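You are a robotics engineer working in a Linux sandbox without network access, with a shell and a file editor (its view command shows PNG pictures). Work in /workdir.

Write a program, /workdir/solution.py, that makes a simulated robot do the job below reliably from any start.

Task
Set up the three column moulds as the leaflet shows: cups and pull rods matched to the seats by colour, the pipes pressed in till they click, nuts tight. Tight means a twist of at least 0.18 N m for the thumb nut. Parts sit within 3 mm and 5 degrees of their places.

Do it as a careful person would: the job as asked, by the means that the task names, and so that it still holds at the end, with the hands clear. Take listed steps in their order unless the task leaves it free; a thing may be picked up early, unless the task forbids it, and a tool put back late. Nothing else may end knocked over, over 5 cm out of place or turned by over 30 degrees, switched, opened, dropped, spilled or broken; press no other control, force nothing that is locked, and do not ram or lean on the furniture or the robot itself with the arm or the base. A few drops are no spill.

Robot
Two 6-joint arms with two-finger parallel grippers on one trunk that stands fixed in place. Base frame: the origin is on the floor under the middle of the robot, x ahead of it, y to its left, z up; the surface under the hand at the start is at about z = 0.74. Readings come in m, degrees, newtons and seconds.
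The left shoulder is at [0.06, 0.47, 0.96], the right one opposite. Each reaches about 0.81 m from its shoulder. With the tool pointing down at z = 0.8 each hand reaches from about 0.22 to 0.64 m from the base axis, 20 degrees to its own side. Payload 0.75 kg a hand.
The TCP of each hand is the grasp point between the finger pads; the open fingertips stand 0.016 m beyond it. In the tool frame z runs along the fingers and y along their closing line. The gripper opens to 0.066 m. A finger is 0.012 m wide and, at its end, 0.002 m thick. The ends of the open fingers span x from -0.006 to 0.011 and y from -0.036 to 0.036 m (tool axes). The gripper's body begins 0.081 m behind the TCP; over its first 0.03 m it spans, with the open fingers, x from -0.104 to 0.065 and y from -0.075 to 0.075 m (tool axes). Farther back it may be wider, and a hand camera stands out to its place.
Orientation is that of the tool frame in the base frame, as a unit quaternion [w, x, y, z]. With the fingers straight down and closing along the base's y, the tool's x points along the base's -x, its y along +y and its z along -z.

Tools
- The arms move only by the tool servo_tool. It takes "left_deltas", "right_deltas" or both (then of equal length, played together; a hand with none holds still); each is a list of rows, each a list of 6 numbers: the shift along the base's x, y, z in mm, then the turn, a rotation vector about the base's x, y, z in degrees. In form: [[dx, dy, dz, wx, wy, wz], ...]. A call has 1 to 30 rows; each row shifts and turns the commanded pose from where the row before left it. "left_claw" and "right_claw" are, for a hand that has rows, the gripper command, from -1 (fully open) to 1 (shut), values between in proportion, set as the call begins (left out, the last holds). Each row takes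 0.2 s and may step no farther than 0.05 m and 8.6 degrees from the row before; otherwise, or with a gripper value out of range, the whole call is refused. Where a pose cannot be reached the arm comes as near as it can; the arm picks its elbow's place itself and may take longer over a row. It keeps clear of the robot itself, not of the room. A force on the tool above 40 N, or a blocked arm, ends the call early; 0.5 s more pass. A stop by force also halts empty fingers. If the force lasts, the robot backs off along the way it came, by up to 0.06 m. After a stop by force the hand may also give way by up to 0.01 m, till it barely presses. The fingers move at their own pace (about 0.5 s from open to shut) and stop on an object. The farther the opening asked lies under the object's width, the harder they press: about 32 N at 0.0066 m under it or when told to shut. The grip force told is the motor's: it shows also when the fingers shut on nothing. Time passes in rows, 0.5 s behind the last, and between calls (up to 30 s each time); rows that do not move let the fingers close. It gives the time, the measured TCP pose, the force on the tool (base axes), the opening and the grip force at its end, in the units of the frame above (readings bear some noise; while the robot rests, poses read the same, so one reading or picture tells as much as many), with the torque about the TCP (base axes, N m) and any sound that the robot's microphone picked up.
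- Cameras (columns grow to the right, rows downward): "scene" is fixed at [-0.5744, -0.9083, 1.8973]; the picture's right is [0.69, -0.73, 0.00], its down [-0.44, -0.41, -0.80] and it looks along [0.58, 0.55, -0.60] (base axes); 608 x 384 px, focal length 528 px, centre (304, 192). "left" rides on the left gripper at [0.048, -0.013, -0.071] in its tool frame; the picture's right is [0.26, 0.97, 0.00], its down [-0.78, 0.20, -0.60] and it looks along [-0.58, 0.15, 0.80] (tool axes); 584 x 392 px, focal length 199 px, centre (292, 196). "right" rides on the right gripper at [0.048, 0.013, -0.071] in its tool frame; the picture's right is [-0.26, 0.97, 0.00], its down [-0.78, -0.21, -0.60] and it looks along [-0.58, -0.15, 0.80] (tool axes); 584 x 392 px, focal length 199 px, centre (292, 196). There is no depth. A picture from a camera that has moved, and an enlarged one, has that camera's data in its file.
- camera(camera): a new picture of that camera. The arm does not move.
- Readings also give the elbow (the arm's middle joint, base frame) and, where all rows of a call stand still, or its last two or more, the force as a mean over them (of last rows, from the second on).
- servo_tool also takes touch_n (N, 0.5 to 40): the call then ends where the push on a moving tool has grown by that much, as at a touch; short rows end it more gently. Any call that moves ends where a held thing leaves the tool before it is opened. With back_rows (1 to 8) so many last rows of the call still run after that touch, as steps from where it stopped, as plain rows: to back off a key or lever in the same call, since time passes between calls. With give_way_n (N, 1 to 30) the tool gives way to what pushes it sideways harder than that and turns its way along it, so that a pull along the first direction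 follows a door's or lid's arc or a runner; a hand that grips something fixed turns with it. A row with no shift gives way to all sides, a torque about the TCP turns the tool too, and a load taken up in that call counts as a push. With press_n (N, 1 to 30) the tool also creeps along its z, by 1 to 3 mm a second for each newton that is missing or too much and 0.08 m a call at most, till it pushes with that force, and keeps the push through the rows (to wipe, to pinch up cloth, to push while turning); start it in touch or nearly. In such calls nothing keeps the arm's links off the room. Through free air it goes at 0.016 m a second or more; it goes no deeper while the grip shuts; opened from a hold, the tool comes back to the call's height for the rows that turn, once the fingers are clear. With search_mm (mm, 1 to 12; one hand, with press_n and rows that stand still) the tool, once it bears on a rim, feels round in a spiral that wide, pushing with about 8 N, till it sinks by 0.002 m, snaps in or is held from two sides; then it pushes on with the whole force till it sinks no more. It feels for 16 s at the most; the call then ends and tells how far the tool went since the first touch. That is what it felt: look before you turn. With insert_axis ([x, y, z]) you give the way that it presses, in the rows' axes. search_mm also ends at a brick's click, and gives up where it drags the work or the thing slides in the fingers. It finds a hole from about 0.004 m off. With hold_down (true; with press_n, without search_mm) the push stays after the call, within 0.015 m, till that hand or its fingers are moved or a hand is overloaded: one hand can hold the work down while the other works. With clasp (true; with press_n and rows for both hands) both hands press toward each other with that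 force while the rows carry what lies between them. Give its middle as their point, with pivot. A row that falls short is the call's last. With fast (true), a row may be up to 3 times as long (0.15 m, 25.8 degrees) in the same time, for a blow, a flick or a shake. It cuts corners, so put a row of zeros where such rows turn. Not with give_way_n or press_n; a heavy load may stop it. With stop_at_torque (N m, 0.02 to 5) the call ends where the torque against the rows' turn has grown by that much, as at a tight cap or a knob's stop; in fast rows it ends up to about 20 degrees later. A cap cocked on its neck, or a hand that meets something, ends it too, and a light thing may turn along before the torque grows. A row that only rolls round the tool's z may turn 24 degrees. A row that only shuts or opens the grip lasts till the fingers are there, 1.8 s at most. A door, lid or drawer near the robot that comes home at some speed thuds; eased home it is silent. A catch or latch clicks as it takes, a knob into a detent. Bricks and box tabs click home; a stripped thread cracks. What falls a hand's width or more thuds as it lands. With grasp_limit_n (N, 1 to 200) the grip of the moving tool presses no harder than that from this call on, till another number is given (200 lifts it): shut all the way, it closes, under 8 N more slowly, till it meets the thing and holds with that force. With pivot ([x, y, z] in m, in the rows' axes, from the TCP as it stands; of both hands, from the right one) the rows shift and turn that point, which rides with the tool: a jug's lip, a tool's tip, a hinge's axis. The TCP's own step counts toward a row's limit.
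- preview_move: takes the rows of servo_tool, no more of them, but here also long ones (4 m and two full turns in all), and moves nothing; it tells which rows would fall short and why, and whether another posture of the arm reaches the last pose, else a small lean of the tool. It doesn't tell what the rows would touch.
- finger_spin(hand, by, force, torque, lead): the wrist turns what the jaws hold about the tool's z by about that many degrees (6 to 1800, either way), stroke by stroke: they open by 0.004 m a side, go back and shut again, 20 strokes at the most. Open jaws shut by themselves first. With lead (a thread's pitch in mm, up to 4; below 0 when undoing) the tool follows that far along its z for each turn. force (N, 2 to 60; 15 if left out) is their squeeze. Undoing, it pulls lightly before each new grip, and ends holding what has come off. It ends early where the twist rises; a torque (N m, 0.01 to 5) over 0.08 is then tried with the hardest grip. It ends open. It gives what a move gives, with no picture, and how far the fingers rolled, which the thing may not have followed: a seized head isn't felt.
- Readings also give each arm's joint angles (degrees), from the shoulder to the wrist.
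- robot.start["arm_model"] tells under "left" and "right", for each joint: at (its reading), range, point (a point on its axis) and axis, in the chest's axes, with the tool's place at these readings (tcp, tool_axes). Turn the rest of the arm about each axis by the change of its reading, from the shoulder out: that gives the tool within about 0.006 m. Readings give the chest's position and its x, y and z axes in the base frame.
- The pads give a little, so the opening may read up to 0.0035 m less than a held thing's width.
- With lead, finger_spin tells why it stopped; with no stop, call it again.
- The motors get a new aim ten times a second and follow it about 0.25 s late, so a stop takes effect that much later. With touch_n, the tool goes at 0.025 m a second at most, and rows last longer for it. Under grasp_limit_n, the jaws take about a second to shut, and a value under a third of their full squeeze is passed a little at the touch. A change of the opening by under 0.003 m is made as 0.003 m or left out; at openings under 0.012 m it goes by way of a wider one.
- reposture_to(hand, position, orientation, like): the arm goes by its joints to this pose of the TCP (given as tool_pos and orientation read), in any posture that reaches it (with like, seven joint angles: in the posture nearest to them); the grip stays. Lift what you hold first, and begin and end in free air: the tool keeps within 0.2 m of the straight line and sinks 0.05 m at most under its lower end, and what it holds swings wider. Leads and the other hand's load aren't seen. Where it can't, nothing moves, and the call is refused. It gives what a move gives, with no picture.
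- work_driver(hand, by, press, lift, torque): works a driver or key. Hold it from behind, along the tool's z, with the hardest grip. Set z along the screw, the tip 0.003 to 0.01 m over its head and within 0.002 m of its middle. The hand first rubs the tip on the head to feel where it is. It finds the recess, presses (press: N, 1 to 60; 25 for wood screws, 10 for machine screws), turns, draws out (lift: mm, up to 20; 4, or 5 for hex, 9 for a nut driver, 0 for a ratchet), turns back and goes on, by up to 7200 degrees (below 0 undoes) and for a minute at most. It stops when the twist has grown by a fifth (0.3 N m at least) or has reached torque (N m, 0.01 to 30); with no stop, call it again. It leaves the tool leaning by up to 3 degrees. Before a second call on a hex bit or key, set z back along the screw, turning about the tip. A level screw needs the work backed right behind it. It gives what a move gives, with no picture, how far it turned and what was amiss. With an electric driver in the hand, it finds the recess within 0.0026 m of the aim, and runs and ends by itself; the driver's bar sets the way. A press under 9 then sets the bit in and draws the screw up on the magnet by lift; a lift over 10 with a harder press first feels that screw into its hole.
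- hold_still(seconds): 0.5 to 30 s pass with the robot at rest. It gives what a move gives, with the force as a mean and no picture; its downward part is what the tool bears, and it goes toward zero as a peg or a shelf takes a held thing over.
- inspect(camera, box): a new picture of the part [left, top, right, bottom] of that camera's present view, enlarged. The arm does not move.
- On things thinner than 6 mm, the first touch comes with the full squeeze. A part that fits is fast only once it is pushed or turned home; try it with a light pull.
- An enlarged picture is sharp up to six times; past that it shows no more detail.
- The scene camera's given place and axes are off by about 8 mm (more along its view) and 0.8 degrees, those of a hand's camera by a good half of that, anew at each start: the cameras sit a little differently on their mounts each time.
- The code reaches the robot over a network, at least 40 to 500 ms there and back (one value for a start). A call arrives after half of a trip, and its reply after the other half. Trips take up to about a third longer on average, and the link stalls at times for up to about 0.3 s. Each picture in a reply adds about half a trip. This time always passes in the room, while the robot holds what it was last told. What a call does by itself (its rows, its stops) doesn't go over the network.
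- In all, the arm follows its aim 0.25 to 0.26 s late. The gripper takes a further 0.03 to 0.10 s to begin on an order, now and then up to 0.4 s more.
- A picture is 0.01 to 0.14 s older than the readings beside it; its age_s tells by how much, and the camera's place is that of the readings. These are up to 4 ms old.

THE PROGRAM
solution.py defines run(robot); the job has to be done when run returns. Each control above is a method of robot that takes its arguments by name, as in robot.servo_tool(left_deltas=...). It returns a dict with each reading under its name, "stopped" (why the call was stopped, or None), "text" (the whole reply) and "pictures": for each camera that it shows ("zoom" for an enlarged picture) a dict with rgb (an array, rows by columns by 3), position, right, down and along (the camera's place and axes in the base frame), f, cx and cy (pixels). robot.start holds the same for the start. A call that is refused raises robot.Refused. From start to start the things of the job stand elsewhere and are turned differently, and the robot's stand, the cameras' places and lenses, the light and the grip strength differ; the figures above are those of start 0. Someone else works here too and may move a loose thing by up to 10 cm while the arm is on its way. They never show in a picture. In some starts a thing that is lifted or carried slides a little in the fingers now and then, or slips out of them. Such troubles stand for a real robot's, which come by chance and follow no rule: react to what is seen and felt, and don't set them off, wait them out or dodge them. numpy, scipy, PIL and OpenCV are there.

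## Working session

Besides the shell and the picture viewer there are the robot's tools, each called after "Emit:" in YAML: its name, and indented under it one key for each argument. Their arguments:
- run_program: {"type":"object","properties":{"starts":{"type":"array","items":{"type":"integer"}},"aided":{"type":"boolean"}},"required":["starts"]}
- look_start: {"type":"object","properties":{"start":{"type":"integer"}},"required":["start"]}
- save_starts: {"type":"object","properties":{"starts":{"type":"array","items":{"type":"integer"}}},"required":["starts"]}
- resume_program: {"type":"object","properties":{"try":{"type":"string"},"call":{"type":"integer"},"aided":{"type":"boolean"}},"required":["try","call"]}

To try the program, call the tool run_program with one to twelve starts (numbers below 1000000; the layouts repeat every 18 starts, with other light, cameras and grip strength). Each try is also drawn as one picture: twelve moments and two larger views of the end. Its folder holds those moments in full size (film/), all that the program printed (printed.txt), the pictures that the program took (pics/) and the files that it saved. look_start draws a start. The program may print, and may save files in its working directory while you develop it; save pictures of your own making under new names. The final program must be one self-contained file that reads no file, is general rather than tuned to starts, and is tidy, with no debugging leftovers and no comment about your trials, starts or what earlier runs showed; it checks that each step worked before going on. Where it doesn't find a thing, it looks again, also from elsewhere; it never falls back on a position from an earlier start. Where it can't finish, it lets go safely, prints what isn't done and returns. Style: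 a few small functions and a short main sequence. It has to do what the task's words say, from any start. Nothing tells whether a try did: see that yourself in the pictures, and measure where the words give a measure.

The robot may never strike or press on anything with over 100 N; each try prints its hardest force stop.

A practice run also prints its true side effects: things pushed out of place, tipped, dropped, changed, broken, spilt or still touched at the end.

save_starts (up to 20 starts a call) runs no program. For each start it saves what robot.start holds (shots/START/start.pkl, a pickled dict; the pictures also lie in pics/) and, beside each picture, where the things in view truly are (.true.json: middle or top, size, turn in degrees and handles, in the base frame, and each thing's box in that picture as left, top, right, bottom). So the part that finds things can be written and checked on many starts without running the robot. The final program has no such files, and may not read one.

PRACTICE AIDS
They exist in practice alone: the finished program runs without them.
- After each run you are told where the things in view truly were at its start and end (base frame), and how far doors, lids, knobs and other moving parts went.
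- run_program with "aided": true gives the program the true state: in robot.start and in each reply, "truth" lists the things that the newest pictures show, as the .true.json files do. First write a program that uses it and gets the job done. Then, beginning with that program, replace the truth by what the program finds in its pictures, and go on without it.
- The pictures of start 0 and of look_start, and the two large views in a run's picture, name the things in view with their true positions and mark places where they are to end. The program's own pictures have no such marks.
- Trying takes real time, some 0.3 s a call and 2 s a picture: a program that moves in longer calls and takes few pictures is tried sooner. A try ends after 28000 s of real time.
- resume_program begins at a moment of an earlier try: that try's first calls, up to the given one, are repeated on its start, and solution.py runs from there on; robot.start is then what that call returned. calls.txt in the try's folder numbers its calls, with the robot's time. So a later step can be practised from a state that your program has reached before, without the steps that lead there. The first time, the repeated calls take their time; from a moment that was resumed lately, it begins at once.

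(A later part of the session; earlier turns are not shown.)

```bash
cd /workdir; sed -i "s/{'left_deltas'/L/; s/{'right_deltas'/R/" runs/009_start15/log.txt; cut -c1-230 runs/009_start15/log.txt | sed -n '1,42p'; echo ...; grep -n 'saved' runs/009_start15/log.txt; grep -v '^   #\|look' runs/009_start15/log.txt | tail -n +22 | cut -c1-200
```

```text
   look #0 left fin:0.88/69(2.0) bas:0.96/57(21.7) pip:0.95/80(1.9) pip:0.82/70(0.8) col:0.52/78(0.7) col:0.63/60(0.6) pip:0.90/51(0.9) cup:0.96/49(0.7) col:0.68/61(0.4)
   look #0 right fin:0.98/74(8.3) bas:0.62/356(19.4) cup:0.75/55(0.7) cup:0.68/52(0.2) cup:0.75/52(0.7) nut:0.75/40(1.2) nut:0.78/40(0.4) col:0.64/74(2.9)
direct pink cup 6.58
   #1 t3  L: 6} [ 270.9  401.9 1084.4] F [3.1, -1.9, 1.9] o 0.07 
   #2 t6  R: 8, 'right_claw': -0.98} [367.4 -76.8 808.5] F [-1.1, -1.0, 1.9] o 0.07 
   look #3 right fin:0.87/74(0.2) bas:0.79/259(7.4) cup:0.75/163(1.8) cup:0.75/104(1.6) cup:0.83/121(0.8) col:0.55/65(0.7)
   #4 t8  R: 2} [368.2 -79.8 789.8] F [-7.1, -10.2, 1.3] o 0.07 
   look #5 right fin:0.84/73(0.1) bas:0.81/250(0.4) cup:0.74/188(0.4) cup:0.69/110(0.1) cup:0.81/107(0.1) col:0.65/47(0.1)
   #6 t10  R: 2} [373.1 -78.4 792.5] F [-7.2, -9.8, 1.1] o 0.07 
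   #7 t11  R: 4} [373.  -76.1 774.8] F [0.6, 0.2, 3.4] o 0.07 
   #8 t12  R: 2} [371.2 -78.5 769.7] F [0.1, 1.0, 2.3] o 0.07 
   #9 t14  R: 2} [372.2 -78.6 769.6] F [-7.5, -9.7, 2.1] o 0.07 
grasp pink cup [ 0.4 -0.2  1.  -0.   0.7 -0.1]
   #10 t15  R: 3, 'right_claw': 1.0} [372.5 -78.5 769.7] F [-5.9, -7.1, 2.4] o 0.05 
   #11 t17  R: 4} [371.6 -78.9 801. ] F [-0.6, -1.1, -4.5] o 0.05 
   look #12 right bas:0.83/278(0.4) cup:0.68/224(0.9) cup:0.71/106(0.2) cup:0.91/67(0.2) col:0.65/27(0.1)
in hand pink cup [ 0.2  0.7  0.8  0.6 -1.6  0.1]
   pink cup est [367.7 -75.8 788.8] tilt 1.1 true [368. -76. 788.] 90.0 0
   #13 t22  R: 19} [499.7 -37.6 824.7] F [-0.4, -0.1, 1.9] o 0.05 {'right hand out of reach, approached as far as the arm can': 'row 19 (row 19: joint 2 at its end (1 is at the shoulder); short by 0.005 m and 4.0 degrees)'}
   look #14 right bas:0.74/296(1.7) cup:0.66/222(0.0) col:0.69/16(0.6) cup:0.73/66(0.4) col:0.54/119(0.6) cup:0.66/25(0.5)
   #15 t24  R: 4} [494.8 -42.6 796.2] F [12.8, 12.9, -2.1] o 0.05 
   look #16 right bas:0.64/312(0.6) cup:0.65/448(0.1)
   #17 t26  R: 3} [499.2 -39.5 798.7] F [12.7, 11.9, -2.6] o 0.05 
   #18 t28  R: 2} [498.1 -41.8 797.8] F [12.1, 11.8, -2.6] o 0.05 
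   #19 t29  R: 2} [498.  -40.4 799.4] F [-8.3, -9.5, 1.3] o 0.05 
   #20 t30  R: 2} [500.  -39.3 799.6] F [-9.4, -11.0, 1.4] o 0.05 
   #21 t31  R: 2} [499.7 -38.4 797. ] F [4.1, 3.9, 1.5] o 0.05 
   #22 t32  R: 2} [497.9 -41.3 797.1] F [-8.6, -9.1, -0.1] o 0.05 
lined up pink cup [  1.3  -1.2  11.3  -0.3  -0.4 -29.7]
   pink cup est [501.6 -31.2 785.8] tilt 0.5 true [500. -31. 786.] -119.0 1
   #23 t35  R: 7} [500.7 -40.3 787.7] F [-7.8, -7.3, 5.9] o 0.05 
seated [ -0.1   1.7   2.1   0.3   0.2 -29.8]
   pink cup est [504.3 -29.9 776.6] tilt 0.3 true [503. -29. 776.] -119.0 1
   base est [ 501. -102.  803.] tilt 0.0 true [ 501. -102.  803.] -89.0 0
   #24 t37  R: 3, 'right_claw': -0.79} [501.1 -39.9 787.9] F [3.4, 2.4, 0.3] o 0.06 
   #25 t39  R: 4} [499.7 -40.5 819.1] F [-0.7, -0.6, -4.8] o 0.06 
   look #26 right fin:0.91/72(0.1) bas:0.74/286(0.5) cup:0.54/157(1.6) cup:0.87/39(0.2) col:0.62/61(0.3) cup:0.79/84(0.7)
seen [ -0.2   0.3   2.4   0.6   0.  -29.9]
   pink cup est [502.8 -29.8 776.9] tilt 0.6 true [502. -30. 776.] -119.0 0
   base est [ 501. -102.  803.] tilt 0.0 true [ 501. -102.  803.] -89.0 0
direct yellow cup 5.41
   #27 t45  R: 21, 'right_claw': -0.98} [ 373.7 -155.2  822.8] F [8.4, 7.0, -2.3] o 0.06 
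...
116:== saved cups at call 77 cpu 8
300:== saved pipes at call 182 cpu 15
seen [  1.9   1.5   1.2   0.4   0.7 -75.1]
   yellow cup est [ 505.4 -103.9  775.7] tilt 0.8 true [ 504. -102.  776.] -164.0 0
   base est [ 501. -102.  803.] tilt 0.0 true [ 501. -102.  803.] -89.0 0
direct blue cup 5.07
grasp blue cup [ 0.5 -0.6  0.3 -0.4 -0.1 -0.1]
in hand blue cup [-0.7  0.5  0.3 -0.1  0.6 -0.3]
   blue cup est [367.3   2.5 786. ] tilt 0.8 true [367.   3. 786.] 91.0 1
lined up blue cup [ -0.1  -0.2  12.4  -0.2  -0.2 165.4]
   blue cup est [ 505.1 -173.9  786.9] tilt 0.2 true [ 506. -173.  787.] 77.0 0
seated [  0.6   0.4   1.6   0.8  -0.4 164.6]
   blue cup est [ 505.7 -174.7  776.1] tilt 0.6 true [ 506. -173.  776.] 76.0 0
   base est [ 501.  -102.1  803. ] tilt 0.0 true [ 501. -102.  803.] -89.0 0
seen [ -0.2   0.1   1.6   0.1  -0.  164.6]
   blue cup est [ 505.5 -173.8  776.1] tilt 0.1 true [ 506. -173.  776.] 76.0 0
   base est [ 501.  -102.1  803. ] tilt 0.0 true [ 501. -102.  803.] -89.0 0
== saved cups at call 77 cpu 8
direct pipe 40
relay 0.04 0.16
grasp pipe [-0.1 -1.   0.1  0.1 -0.2  0.6]
in hand pipe [ 1.3 -0.4  0.9 -0.5 -0.5  0.7]
grasp pipe [-0.2 -0.2 -0.7  0.   0.3  0.1]
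in hand pipe [-0.3  0.1 -1.  -0.2 -0.3 -0.3]
   pipe est [369.2   1.8 834.1] tilt 0.8 true [369.   2. 834.] 61.0 1
lined up pipe [  0.1   0.3  28.1   0.    0.2 -30.3]
   pipe est [ 505.2 -173.4  854.5] tilt 0.2 true [ 505. -173.  855.] 46.0 0
lowered [ 11.  -10.8  21.3  -1.4  -2.9 -29.7]
   pipe est [ 515.8 -167.7  847.7] tilt 3.3 true [ 511. -168.  848.] 46.0 2
   blue cup est [ 505.5 -173.7  776.2] tilt 0.2 true [ 506. -173.  777.] 76.0 4
   base est [ 501.  -102.1  803. ] tilt 0.0 true [ 501. -102.  803.] -89.0 0
pressed [  8.3  -7.1  21.2  -0.8  -2.3 -29.7]
   pipe est [ 512.3 -169.1  847.5] tilt 2.5 true [ 510. -169.  848.] 45.0 1
   blue cup est [ 505.5 -173.7  776.2] tilt 0.2 true [ 506. -173.  776.] 76.0 2
   base est [ 501.  -102.1  803. ] tilt 0.0 true [ 501. -102.  803.] -89.0 0
pressed [ 13.1 -12.5  21.2  -1.5  -3.6 -29.8]
   pipe est [ 517.5 -166.6  847.5] tilt 4.0 true [ 513. -168.  848.] 45.0 3
   blue cup est [ 505.5 -173.7  776.2] tilt 0.2 true [ 507. -173.  777.] 76.0 4
   base est [ 501.  -102.1  803. ] tilt 0.0 true [ 501. -102.  803.] -89.0 0
pressed [ 24.6 -23.8  21.2  -3.   -6.5 -29.6]
   pipe est [ 528.5 -160.1  847.2] tilt 7.2 true [ 518. -164.  849.] 44.0 7
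   blue cup est [ 505.5 -173.7  776.2] tilt 0.2 true [ 507. -173.  778.] 75.0 7
   base est [ 501.  -102.1  803. ] tilt 0.0 true [ 501. -102.  803.] -89.0 0
seen [ 24.5 -23.9  21.1  -3.   -6.5 -29.7]
   pipe est [ 528.5 -160.3  847.2] tilt 7.2 true [ 492. -184.  837.] 47.0 18
   base est [ 501.  -102.1  803. ] tilt 0.0 true [ 501. -102.  803.] -89.0 0
direct pipe 3.9
grasp pipe [ 0.6 -0.6  0.7  0.3 -0.3 -0.2]
in hand pipe [ 0.9 -1.6  1.4 -0.7  0.   0.2]
   pipe est [491.4 222.5 835.4] tilt 0.4 true [491. 222. 835.] 84.0 0
lined up pipe [  0.6   0.4  25.8   0.    0.2 -60.3]
   pipe est [ 502.6 -102.9  851.4] tilt 1.2 true [ 502. -103.  851.] 136.0 1
lowered [ -0.7   0.8   8.1   0.9   0.5 -59.8]
   pipe est [ 504.1 -102.   833.7] tilt 1.6 true [ 503. -102.  833.] 136.0 2
   yellow cup est [ 504.5 -102.4  775.4] tilt 1.0 true [ 504. -103.  777.] -163.0 2
   base est [ 501.  -102.1  803. ] tilt 0.0 true [ 501. -102.  803.] -89.0 0
pressed [ -2.8   8.7   3.8   2.6   2.  -59.2]
   pipe est [ 507.3 -107.   829.4] tilt 3.7 true [ 505. -104.  829.] 136.0 2
   yellow cup est [ 504.5 -102.4  775.4] tilt 1.0 true [ 505. -102.  776.] -163.0 1
   base est [ 501.  -102.1  803. ] tilt 0.0 true [ 501. -102.  803.] -89.0 0
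pressed [ -6.7  19.8   3.8   4.4   4.1 -58.8]
   pipe est [ 512.5 -114.4  829.3] tilt 6.3 true [ 507. -107.  829.] 135.0 5
   yellow cup est [ 504.5 -102.4  775.4] tilt 1.0 true [ 505. -103.  776.] -163.0 2
   base est [ 501.  -102.1  803. ] tilt 0.0 true [ 501. -102.  803.] -89.0 0
pressed [-12.7  34.9   3.7   6.4   7.3 -58.4]
   pipe est [ 519.8 -124.6  828.8] tilt 10.0 true [ 510. -111.  831.] 135.0 10
   yellow cup est [ 504.5 -102.4  775.4] tilt 1.0 true [ 505. -103.  778.] -163.0 7
   base est [ 501.  -102.1  803. ] tilt 0.0 true [ 501. -102.  803.] -89.0 0
seen [-12.4  35.3   3.6   6.4   7.3 -58.4]
   pipe est [ 519.6 -125.   828.7] tilt 10.0 true [ 504. -101.  829.] 127.0 0
   base est [ 501.  -102.1  803. ] tilt 0.0 true [ 501. -102.  803.] -89.0 0
direct pipe 1.87
grasp pipe [ 0.1 -0.   1.   0.3 -0.3 -0.2]
in hand pipe [ 0.8  0.2  1.2 -0.  -0.2 -0. ]
   pipe est [581.2 214.  831.6] tilt 1.6 true [581. 213. 831.] 84.0 1
lined up pipe [  -1.4    1.    26.1   -0.     0.4 -149.9]
   pipe est [502.9 -29.6 852.1] tilt 1.0 true [503. -30. 852.] 91.0 1
lowered [   0.9    0.6    3.7    0.8    0.3 -150. ]
   pipe est [501.9 -30.7 829.6] tilt 0.7 true [502. -31. 829.] 91.0 1
   pink cup est [502.4 -29.8 775.8] tilt 0.7 true [503. -30. 776.] -117.0 0
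   base est [ 501.  -102.1  803. ] tilt 0.0 true [ 501. -102.  803.] -89.0 0
pressed [   4.9    7.9    3.5    2.5    2.  -149.6]
   pipe est [505.4 -36.1 829.4] tilt 2.3 true [504. -33. 829.] 91.0 3
   pink cup est [502.4 -29.8 775.8] tilt 0.7 true [503. -30. 776.] -117.0 1
   base est [ 501.  -102.1  803. ] tilt 0.0 true [ 501. -102.  803.] -89.0 0
pressed [  11.    19.5    3.7    4.7    4.8 -149.2]
   pipe est [510.9 -44.8 829.5] tilt 4.9 true [506. -37. 830.] 90.0 7
   pink cup est [502.4 -29.8 775.8] tilt 0.7 true [503. -31. 777.] -118.0 4
   base est [ 501.  -102.1  803. ] tilt 0.0 true [ 501. -102.  803.] -89.0 0
pressed [  18.6   36.4    3.3    7.5    9.2 -148.6]
   pipe est [519.3 -56.8 828.5] tilt 8.8 true [510. -42. 831.] 89.0 13
   pink cup est [502.4 -29.8 775.8] tilt 0.7 true [504. -31. 779.] -118.0 10
   base est [ 501.  -102.1  803. ] tilt 0.0 true [ 501. -102.  803.] -89.0 0
seen [  18.6   36.4    3.3    7.5    9.2 -148.6]
   pipe est [519.3 -56.8 828.5] tilt 8.8 true [509. -82. 829.] 135.0 0
   base est [ 501.  -102.1  803. ] tilt 0.0 true [505. -83. 803.] -81.0 0
== saved pipes at call 182 cpu 15
```

View /workdir/runs/009_start15/film.png

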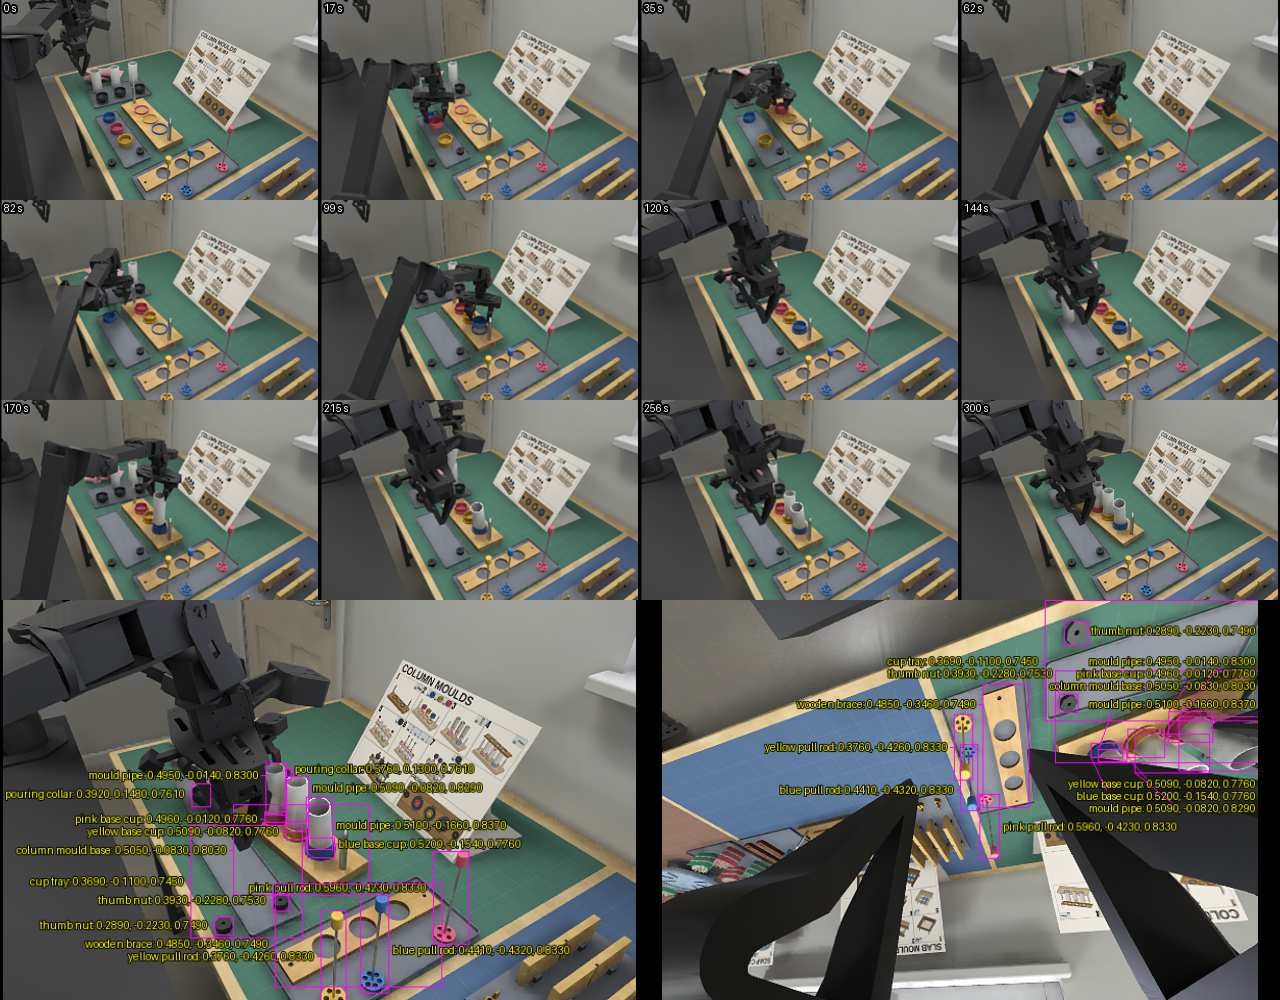

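```bash
cd /workdir; ls; ls src tmp runs; wc -l src/*
```

```text
__pycache__
build
dev
pics
runs
shots
solution.py
src
start0
tmp
runs:
002_start1
003_start0
004_start0
005_start13
006_start12
006_start3
006_start5
007_start12
007_start7
008_start12
009_start13
009_start15

src:
a_geom.py
b_shape.py
c_vision.py
d_arm.py
e_plan.py
f_job.py
y_dev.py
z_exp.py

tmp:
G.json
a.png
b.png
ba.py
col.py
err.py
err2.py
f1.py
f2.py
f3.py
fg.py
fing.pkl
fing.py
fing2.py
fit12.pkl
fit13.pkl
fit5.pkl
fr.py
fr2.py
leaf.py
m_scene0.png
m_scene1.png
m_scene2.png
mock.py
mont.py
ov.py
r1.py
reach.py
show.py
st.py
t1.py
  127 src/a_geom.py
  134 src/b_shape.py
  155 src/c_vision.py
  150 src/d_arm.py
  117 src/e_plan.py
  158 src/f_job.py
   67 src/y_dev.py
   29 src/z_exp.py
  937 total
```

```bash
cd /workdir; cat src/a_geom.py src/b_shape.py
```

```text
"""Sets up the three column moulds: cups, pipes, brace, thumb nuts, pull rods and collars.

Parts are found by fitting edge models to the hand cameras' pictures. One Kalman filter holds the
poses of all parts together with the errors of the arms and cameras, so every picture also
calibrates the robot. Lengths are in metres and angles in radians, but shapes are given in mm.
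"""
import cv2
import numpy as np
from scipy.linalg import block_diag
from scipy.spatial import ConvexHull
from scipy.spatial.transform import Rotation

MM, DEG = 1e-3, np.pi / 180
X, Y, Z = 0, 1, 2
TABLE, TRAY = 0.740, 0.744
RNG = np.random.default_rng(0)
norm = np.linalg.norm


class Trouble(Exception):
    """A step did not work."""


# ---------------------------------------------------------------- poses

def pose(position=(0, 0, 0), axes=np.eye(3)):
    T = np.eye(4)
    T[:3, :3], T[:3, 3] = axes, position
    return T


def shift(x=0, y=0, z=0):
    return pose((x, y, z))


def turn(axis, angle):
    T, i, j = np.eye(4), (axis + 1) % 3, (axis + 2) % 3
    T[i, i] = T[j, j] = np.cos(angle)
    T[j, i] = np.sin(angle)
    T[i, j] = -T[j, i]
    return T


def inv(T):
    return pose(-T[:3, 3] @ T[:3, :3], T[:3, :3].T)


def apply(T, points):
    return points @ T[:3, :3].T + T[:3, 3]


def from_twist(twist):
    return pose(twist[:3], cv2.Rodrigues(np.array(twist[3:], float))[0])


def to_twist(T):
    return np.r_[T[:3, 3], Rotation.from_matrix(T[:3, :3]).as_rotvec()]


def adjoint(T):
    A = np.zeros((6, 6))
    x, y, z = T[:3, 3]
    A[:3, :3] = A[3:, 3:] = T[:3, :3]
    A[:3, 3:] = np.array([[0, -z, y], [z, 0, -x], [-y, x, 0]]) @ T[:3, :3]
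    return A


def spread(mm, deg):
    """Covariance of a pose from standard deviations, one for all three axes or one for each."""
    return np.diag(np.r_[np.ones(3) * mm * MM, np.ones(3) * deg * DEG] ** 2)


class Frame:
    """A pose relative to a parent frame, or to the room. All frames share one error covariance."""
    frames, cov = [], np.zeros((0, 0))

    def __init__(self, parent, nominal, cov):
        self.parent, self.nominal, self.fix = parent, nominal, np.eye(4)
        self.slot = slice(len(Frame.cov), len(Frame.cov) + 6)
        Frame.frames.append(self)
        Frame.cov = block_diag(Frame.cov, cov)

    def pose(self):
        T = self.nominal @ self.fix
        return self.parent.pose() @ T if self.parent else T

    def jacobian(self, other):
        """How the errors of all frames show in this frame's pose as seen from the other."""
        J, back = np.zeros((6, len(Frame.cov))), inv(self.pose())
        for frame, sign in ((self, 1), (other, -1)):
            while frame:
                J[:, frame.slot] += sign * adjoint(back @ frame.pose())
                frame = frame.parent
        return J

    def doubt(self, other):
        J = self.jacobian(other)
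        return J @ Frame.cov @ J.T

    def loosen(self, cov, keep=1.0):
        """Adds uncertainty, and keeps only a share of the present error."""
        Frame.cov[self.slot] *= keep
        Frame.cov[:, self.slot] *= keep
        Frame.cov[self.slot, self.slot] += cov

    def put(self, parent, nominal, cov):
        self.parent, self.nominal, self.fix = parent, nominal, np.eye(4)
        self.loosen(cov, keep=0)

    def attach(self, parent, cov):
        """Changes the parent and keeps the pose."""
        A = np.eye(len(Frame.cov))
        A[self.slot] = self.jacobian(parent)
        Frame.cov = A @ Frame.cov @ A.T
        T = inv(parent.pose()) @ self.pose() if parent else self.pose()
        self.parent, self.nominal, self.fix = parent, T, np.eye(4)
        self.loosen(cov)

    def observe(self, other, change, before, after):
        """Takes in a fit that moved this frame by `change` and narrowed its covariance."""
        gain = Frame.cov @ self.jacobian(other).T @ np.linalg.inv(before)
        Frame.cov -= gain @ (before - after) @ gain.T
        Frame.cov = (Frame.cov + Frame.cov.T) / 2
        for frame in Frame.frames:
            frame.fix = frame.fix @ from_twist(gain[frame.slot] @ change)


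# ---------------------------------------------------------------- shapes

# Contrast of each material against an average background: log brightness, log R/G, log G/B.
MATERIALS = dict(none=(0, 0, 0), unknown=(0, 0, 0), finger=(-1, 0, 0), steel=(0, .1, 0),
                 wood=(0, .3, .35), white=(.4, 0, 0), black=(-.6, 0, 0),
                 pink=(0, .6, -.2), yellow=(0, .3, .9), blue=(0, -.45, -.4))
CONTRAST = np.array(list(MATERIALS.values()))
UNKNOWN, FINGER, FAR = 1, 2, 9.0


def segment(a, b, step):
    length = norm(b - a)
    n = max(2, int(length / step))
    return a + np.outer((np.arange(n) + .5) / n, b - a), np.tile((b - a) / length, (n, 1))


class Lathe:
    """A solid of revolution about z, from (radius, z) corners that run up its outer side."""

    def __init__(self, material, profile, x=0, y=0):
        self.material = list(MATERIALS).index(material)
        self.profile, self.origin = np.array(profile) * MM, np.array([x, y, 0]) * MM
        r, z = self.profile.T
        self.centre = self.origin + [0, 0, (z.min() + z.max()) / 2]
        self.half = np.array([r.max(), np.ptp(z) / 2])
        self.radius = norm(self.half)

    def edges(self, eye, step):
        """Points and tangents of the corner circles, and of the outline as seen from the eye."""
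        eye = eye - self.origin
        for r, z in np.unique(self.profile[self.profile[:, 0] > 0], axis=0):
            a = np.linspace(0, 2 * np.pi, max(12, int(2 * np.pi * r / step)), endpoint=False)
            cos, sin = np.cos(a), np.sin(a)
            yield self.origin + np.c_[r * cos, r * sin, 0 * a + z], np.c_[-sin, cos, 0 * a]
        for (r0, z0), (r1, z1) in zip(self.profile, self.profile[1:]):
            cos = (r0 + (r1 - r0) / (z1 - z0) * (eye[Z] - z0)) / norm(eye[:2]) if z1 > z0 else 1
            for side in (-1, 1) if abs(cos) < 1 else ():
                a = np.arctan2(eye[Y], eye[X]) + side * np.arccos(cos)
                ends = [self.origin + [r * np.cos(a), r * np.sin(a), z] for r, z in ((r0, z0), (r1, z1))]
                yield segment(*ends, step)

    def cast(self, eye, rays):
        """Where each ray first hits, in ray lengths, and the z part of the normal there."""
        eye, (dx, dy, dz) = eye - self.origin, rays.T
        (r0, z0), (r1, z1) = self.profile[:-1].T[..., None], self.profile[1:].T[..., None]
        flat = z0 == z1
        slope = (r1 - r0) / np.where(flat, 1, z1 - z0)
        r = r0 + slope * (eye[Z] - z0)
        a = dx * dx + dy * dy - (slope * dz) ** 2
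        b = dx * eye[X] + dy * eye[Y] - slope * r * dz
        root = np.sqrt(b * b - a * (eye[:2] @ eye[:2] - r * r))
        t = np.where(flat, (z0 - eye[Z]) / dz, (-b - np.sign(z1 - z0) * root) / a)
        r, z = np.hypot(eye[X] + t * dx, eye[Y] + t * dy), eye[Z] + t * dz
        t = np.where((np.where(flat, (r - r0) * (r - r1), (z - z0) * (z - z1)) < 0) & (t > 0), t, FAR)
        return t.min(0), ((r0 - r1) / np.hypot(r1 - r0, z1 - z0))[t.argmin(0), 0]

    def distance(self, points):
        d = points - self.centre
        return np.maximum(np.hypot(d[:, X], d[:, Y]) - self.half[0], abs(d[:, Z]) - self.half[1])


class Hull:
    """A convex solid, with (x, radius) holes along z."""

    def __init__(self, material, corners, holes=()):
        self.material = list(MATERIALS).index(material)
        self.corners, self.holes = np.array(corners) * MM, np.reshape(holes, (-1, 2)) * MM
        self.centre = self.corners.mean(0)
        self.radius = norm(self.corners - self.centre, axis=1).max()
        self.planes = np.unique(ConvexHull(self.corners).equations.round(7), axis=0)
        on = abs(self.corners @ self.planes[:, :3].T + self.planes[:, 3]) < 1e-5
        self.lines = [(i, j) for i in range(len(on)) for j in range(i) if (on[i] & on[j]).sum() > 1]

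    def edges(self, eye, step):
        for i, j in self.lines if self.material != UNKNOWN else ():
            yield segment(self.corners[i], self.corners[j], step)

    def cast(self, eye, rays):
        along = self.planes[:, :3] @ rays.T
        t = -(self.planes @ np.r_[eye, 1])[:, None] / along
        entries = np.where(along < 0, t, -FAR)
        near = entries.max(0)
        hit = (near > 0) & (near < np.where(along > 0, t, FAR).min(0))
        for x, r in self.holes:
            hit &= np.hypot(eye[X] + near * rays[:, X] - x, eye[Y] + near * rays[:, Y]) > r
        return np.where(hit, near, FAR), self.planes[entries.argmax(0), Z]

    def distance(self, points):
        return (points @ self.planes[:, :3].T + self.planes[:, 3]).max(1)


def box(xs, ys, zs):
    return [(x, y, z) for x in xs for y in ys for z in zs]


SEAT_X = dict(pink=-72, yellow=0, blue=72)
POST_X, ROW_Y = (-137, 137), 3
BOARD_TOP, RING_TOP, SHOULDER, STUD_TOP = 23, 31, 105, 127
CUP_FLOOR, CUP_HEIGHT, PIPE_LENGTH, BRACE_THICK, SPIGOT = 2.2, 24, 120, 10, 10


def shape(kind, colour):
    if kind == "base":
        ring = [(30.9, BOARD_TOP), (30.9, RING_TOP), (27.6, RING_TOP), (27.6, BOARD_TOP)]
        post = [(7, BOARD_TOP), (7, SHOULDER), (3, SHOULDER), (3, STUD_TOP), (0, STUD_TOP)]
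        return ([Hull("wood", box((-155, 155), (-55, 55), (3.3, BOARD_TOP)))]
                + [Lathe(name, ring, x, ROW_Y) for name, x in SEAT_X.items()]
                + [Lathe("steel", post, x, ROW_Y) for x in POST_X])
    if kind == "brace":
        holes = [(x, 23) for x in SEAT_X.values()] + [(x, 3.3) for x in POST_X]
        return ([Hull("wood", box((-150, 150), (-29, 29), (0, BRACE_THICK)), holes)]
                + [Lathe("wood", [(r, BRACE_THICK), (r, 0)], x) for x, r in holes])
    if kind == "nut":
        octagon = [(14.4 * np.cos(a), 14.4 * np.sin(a), z) for a in np.arange(8) * 45 * DEG for z in (6, 18)]
        return [Hull("black", octagon, [(0, 2.8)]), Lathe("black", [(2.8, 18), (2.8, 0), (9, 0), (9, 6)])]
    if kind == "rod":
        return [Lathe(colour, [(0, 0), (18, 0), (18, 5), (0, 5)]), Lathe("steel", [(2, 5), (2, 158)]),
                Lathe(colour, [(0, 158), (7.5, 158), (7.5, 178), (0, 178)])]
    profiles = dict(
        cup=[(0, 0), (25.6, 0), (25.6, CUP_HEIGHT), (23.4, CUP_HEIGHT), (23.4, CUP_FLOOR), (0, CUP_FLOOR)],
        pipe=[(19.5, 0), (22, 0), (22, PIPE_LENGTH), (19.5, PIPE_LENGTH), (19.5, 0)],
        collar=[(14.7, 0), (17.5, 0), (17.5, SPIGOT), (23.8, SPIGOT), (28, 18), (28, 34), (24.8, 34),
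                (24.8, 20), (14.7, 9.6), (14.7, 0)])
    return [Lathe(colour, profiles[kind])]


def finger_shape(opening):
    """Both fingers in the tool frame: the tips, whose outline is known, and masks for the rest."""
    tip = box((-1.4, 8.3), (0, 2.2), [16]) + box((-16.8, 17.7), (4.1, 20), [-28])
    rest = box((-12, 19), (2, 20), [-13]) + box((-20, 33), (2, 34), [-36]) + box((-30, 26), (4, 44), [-80])
    return [Hull(material, [(x, side * (y + opening / MM / 2), z) for x, y, z in corners])
            for material, corners in (("finger", tip), ("unknown", rest)) for side in (-1, 1)]
```

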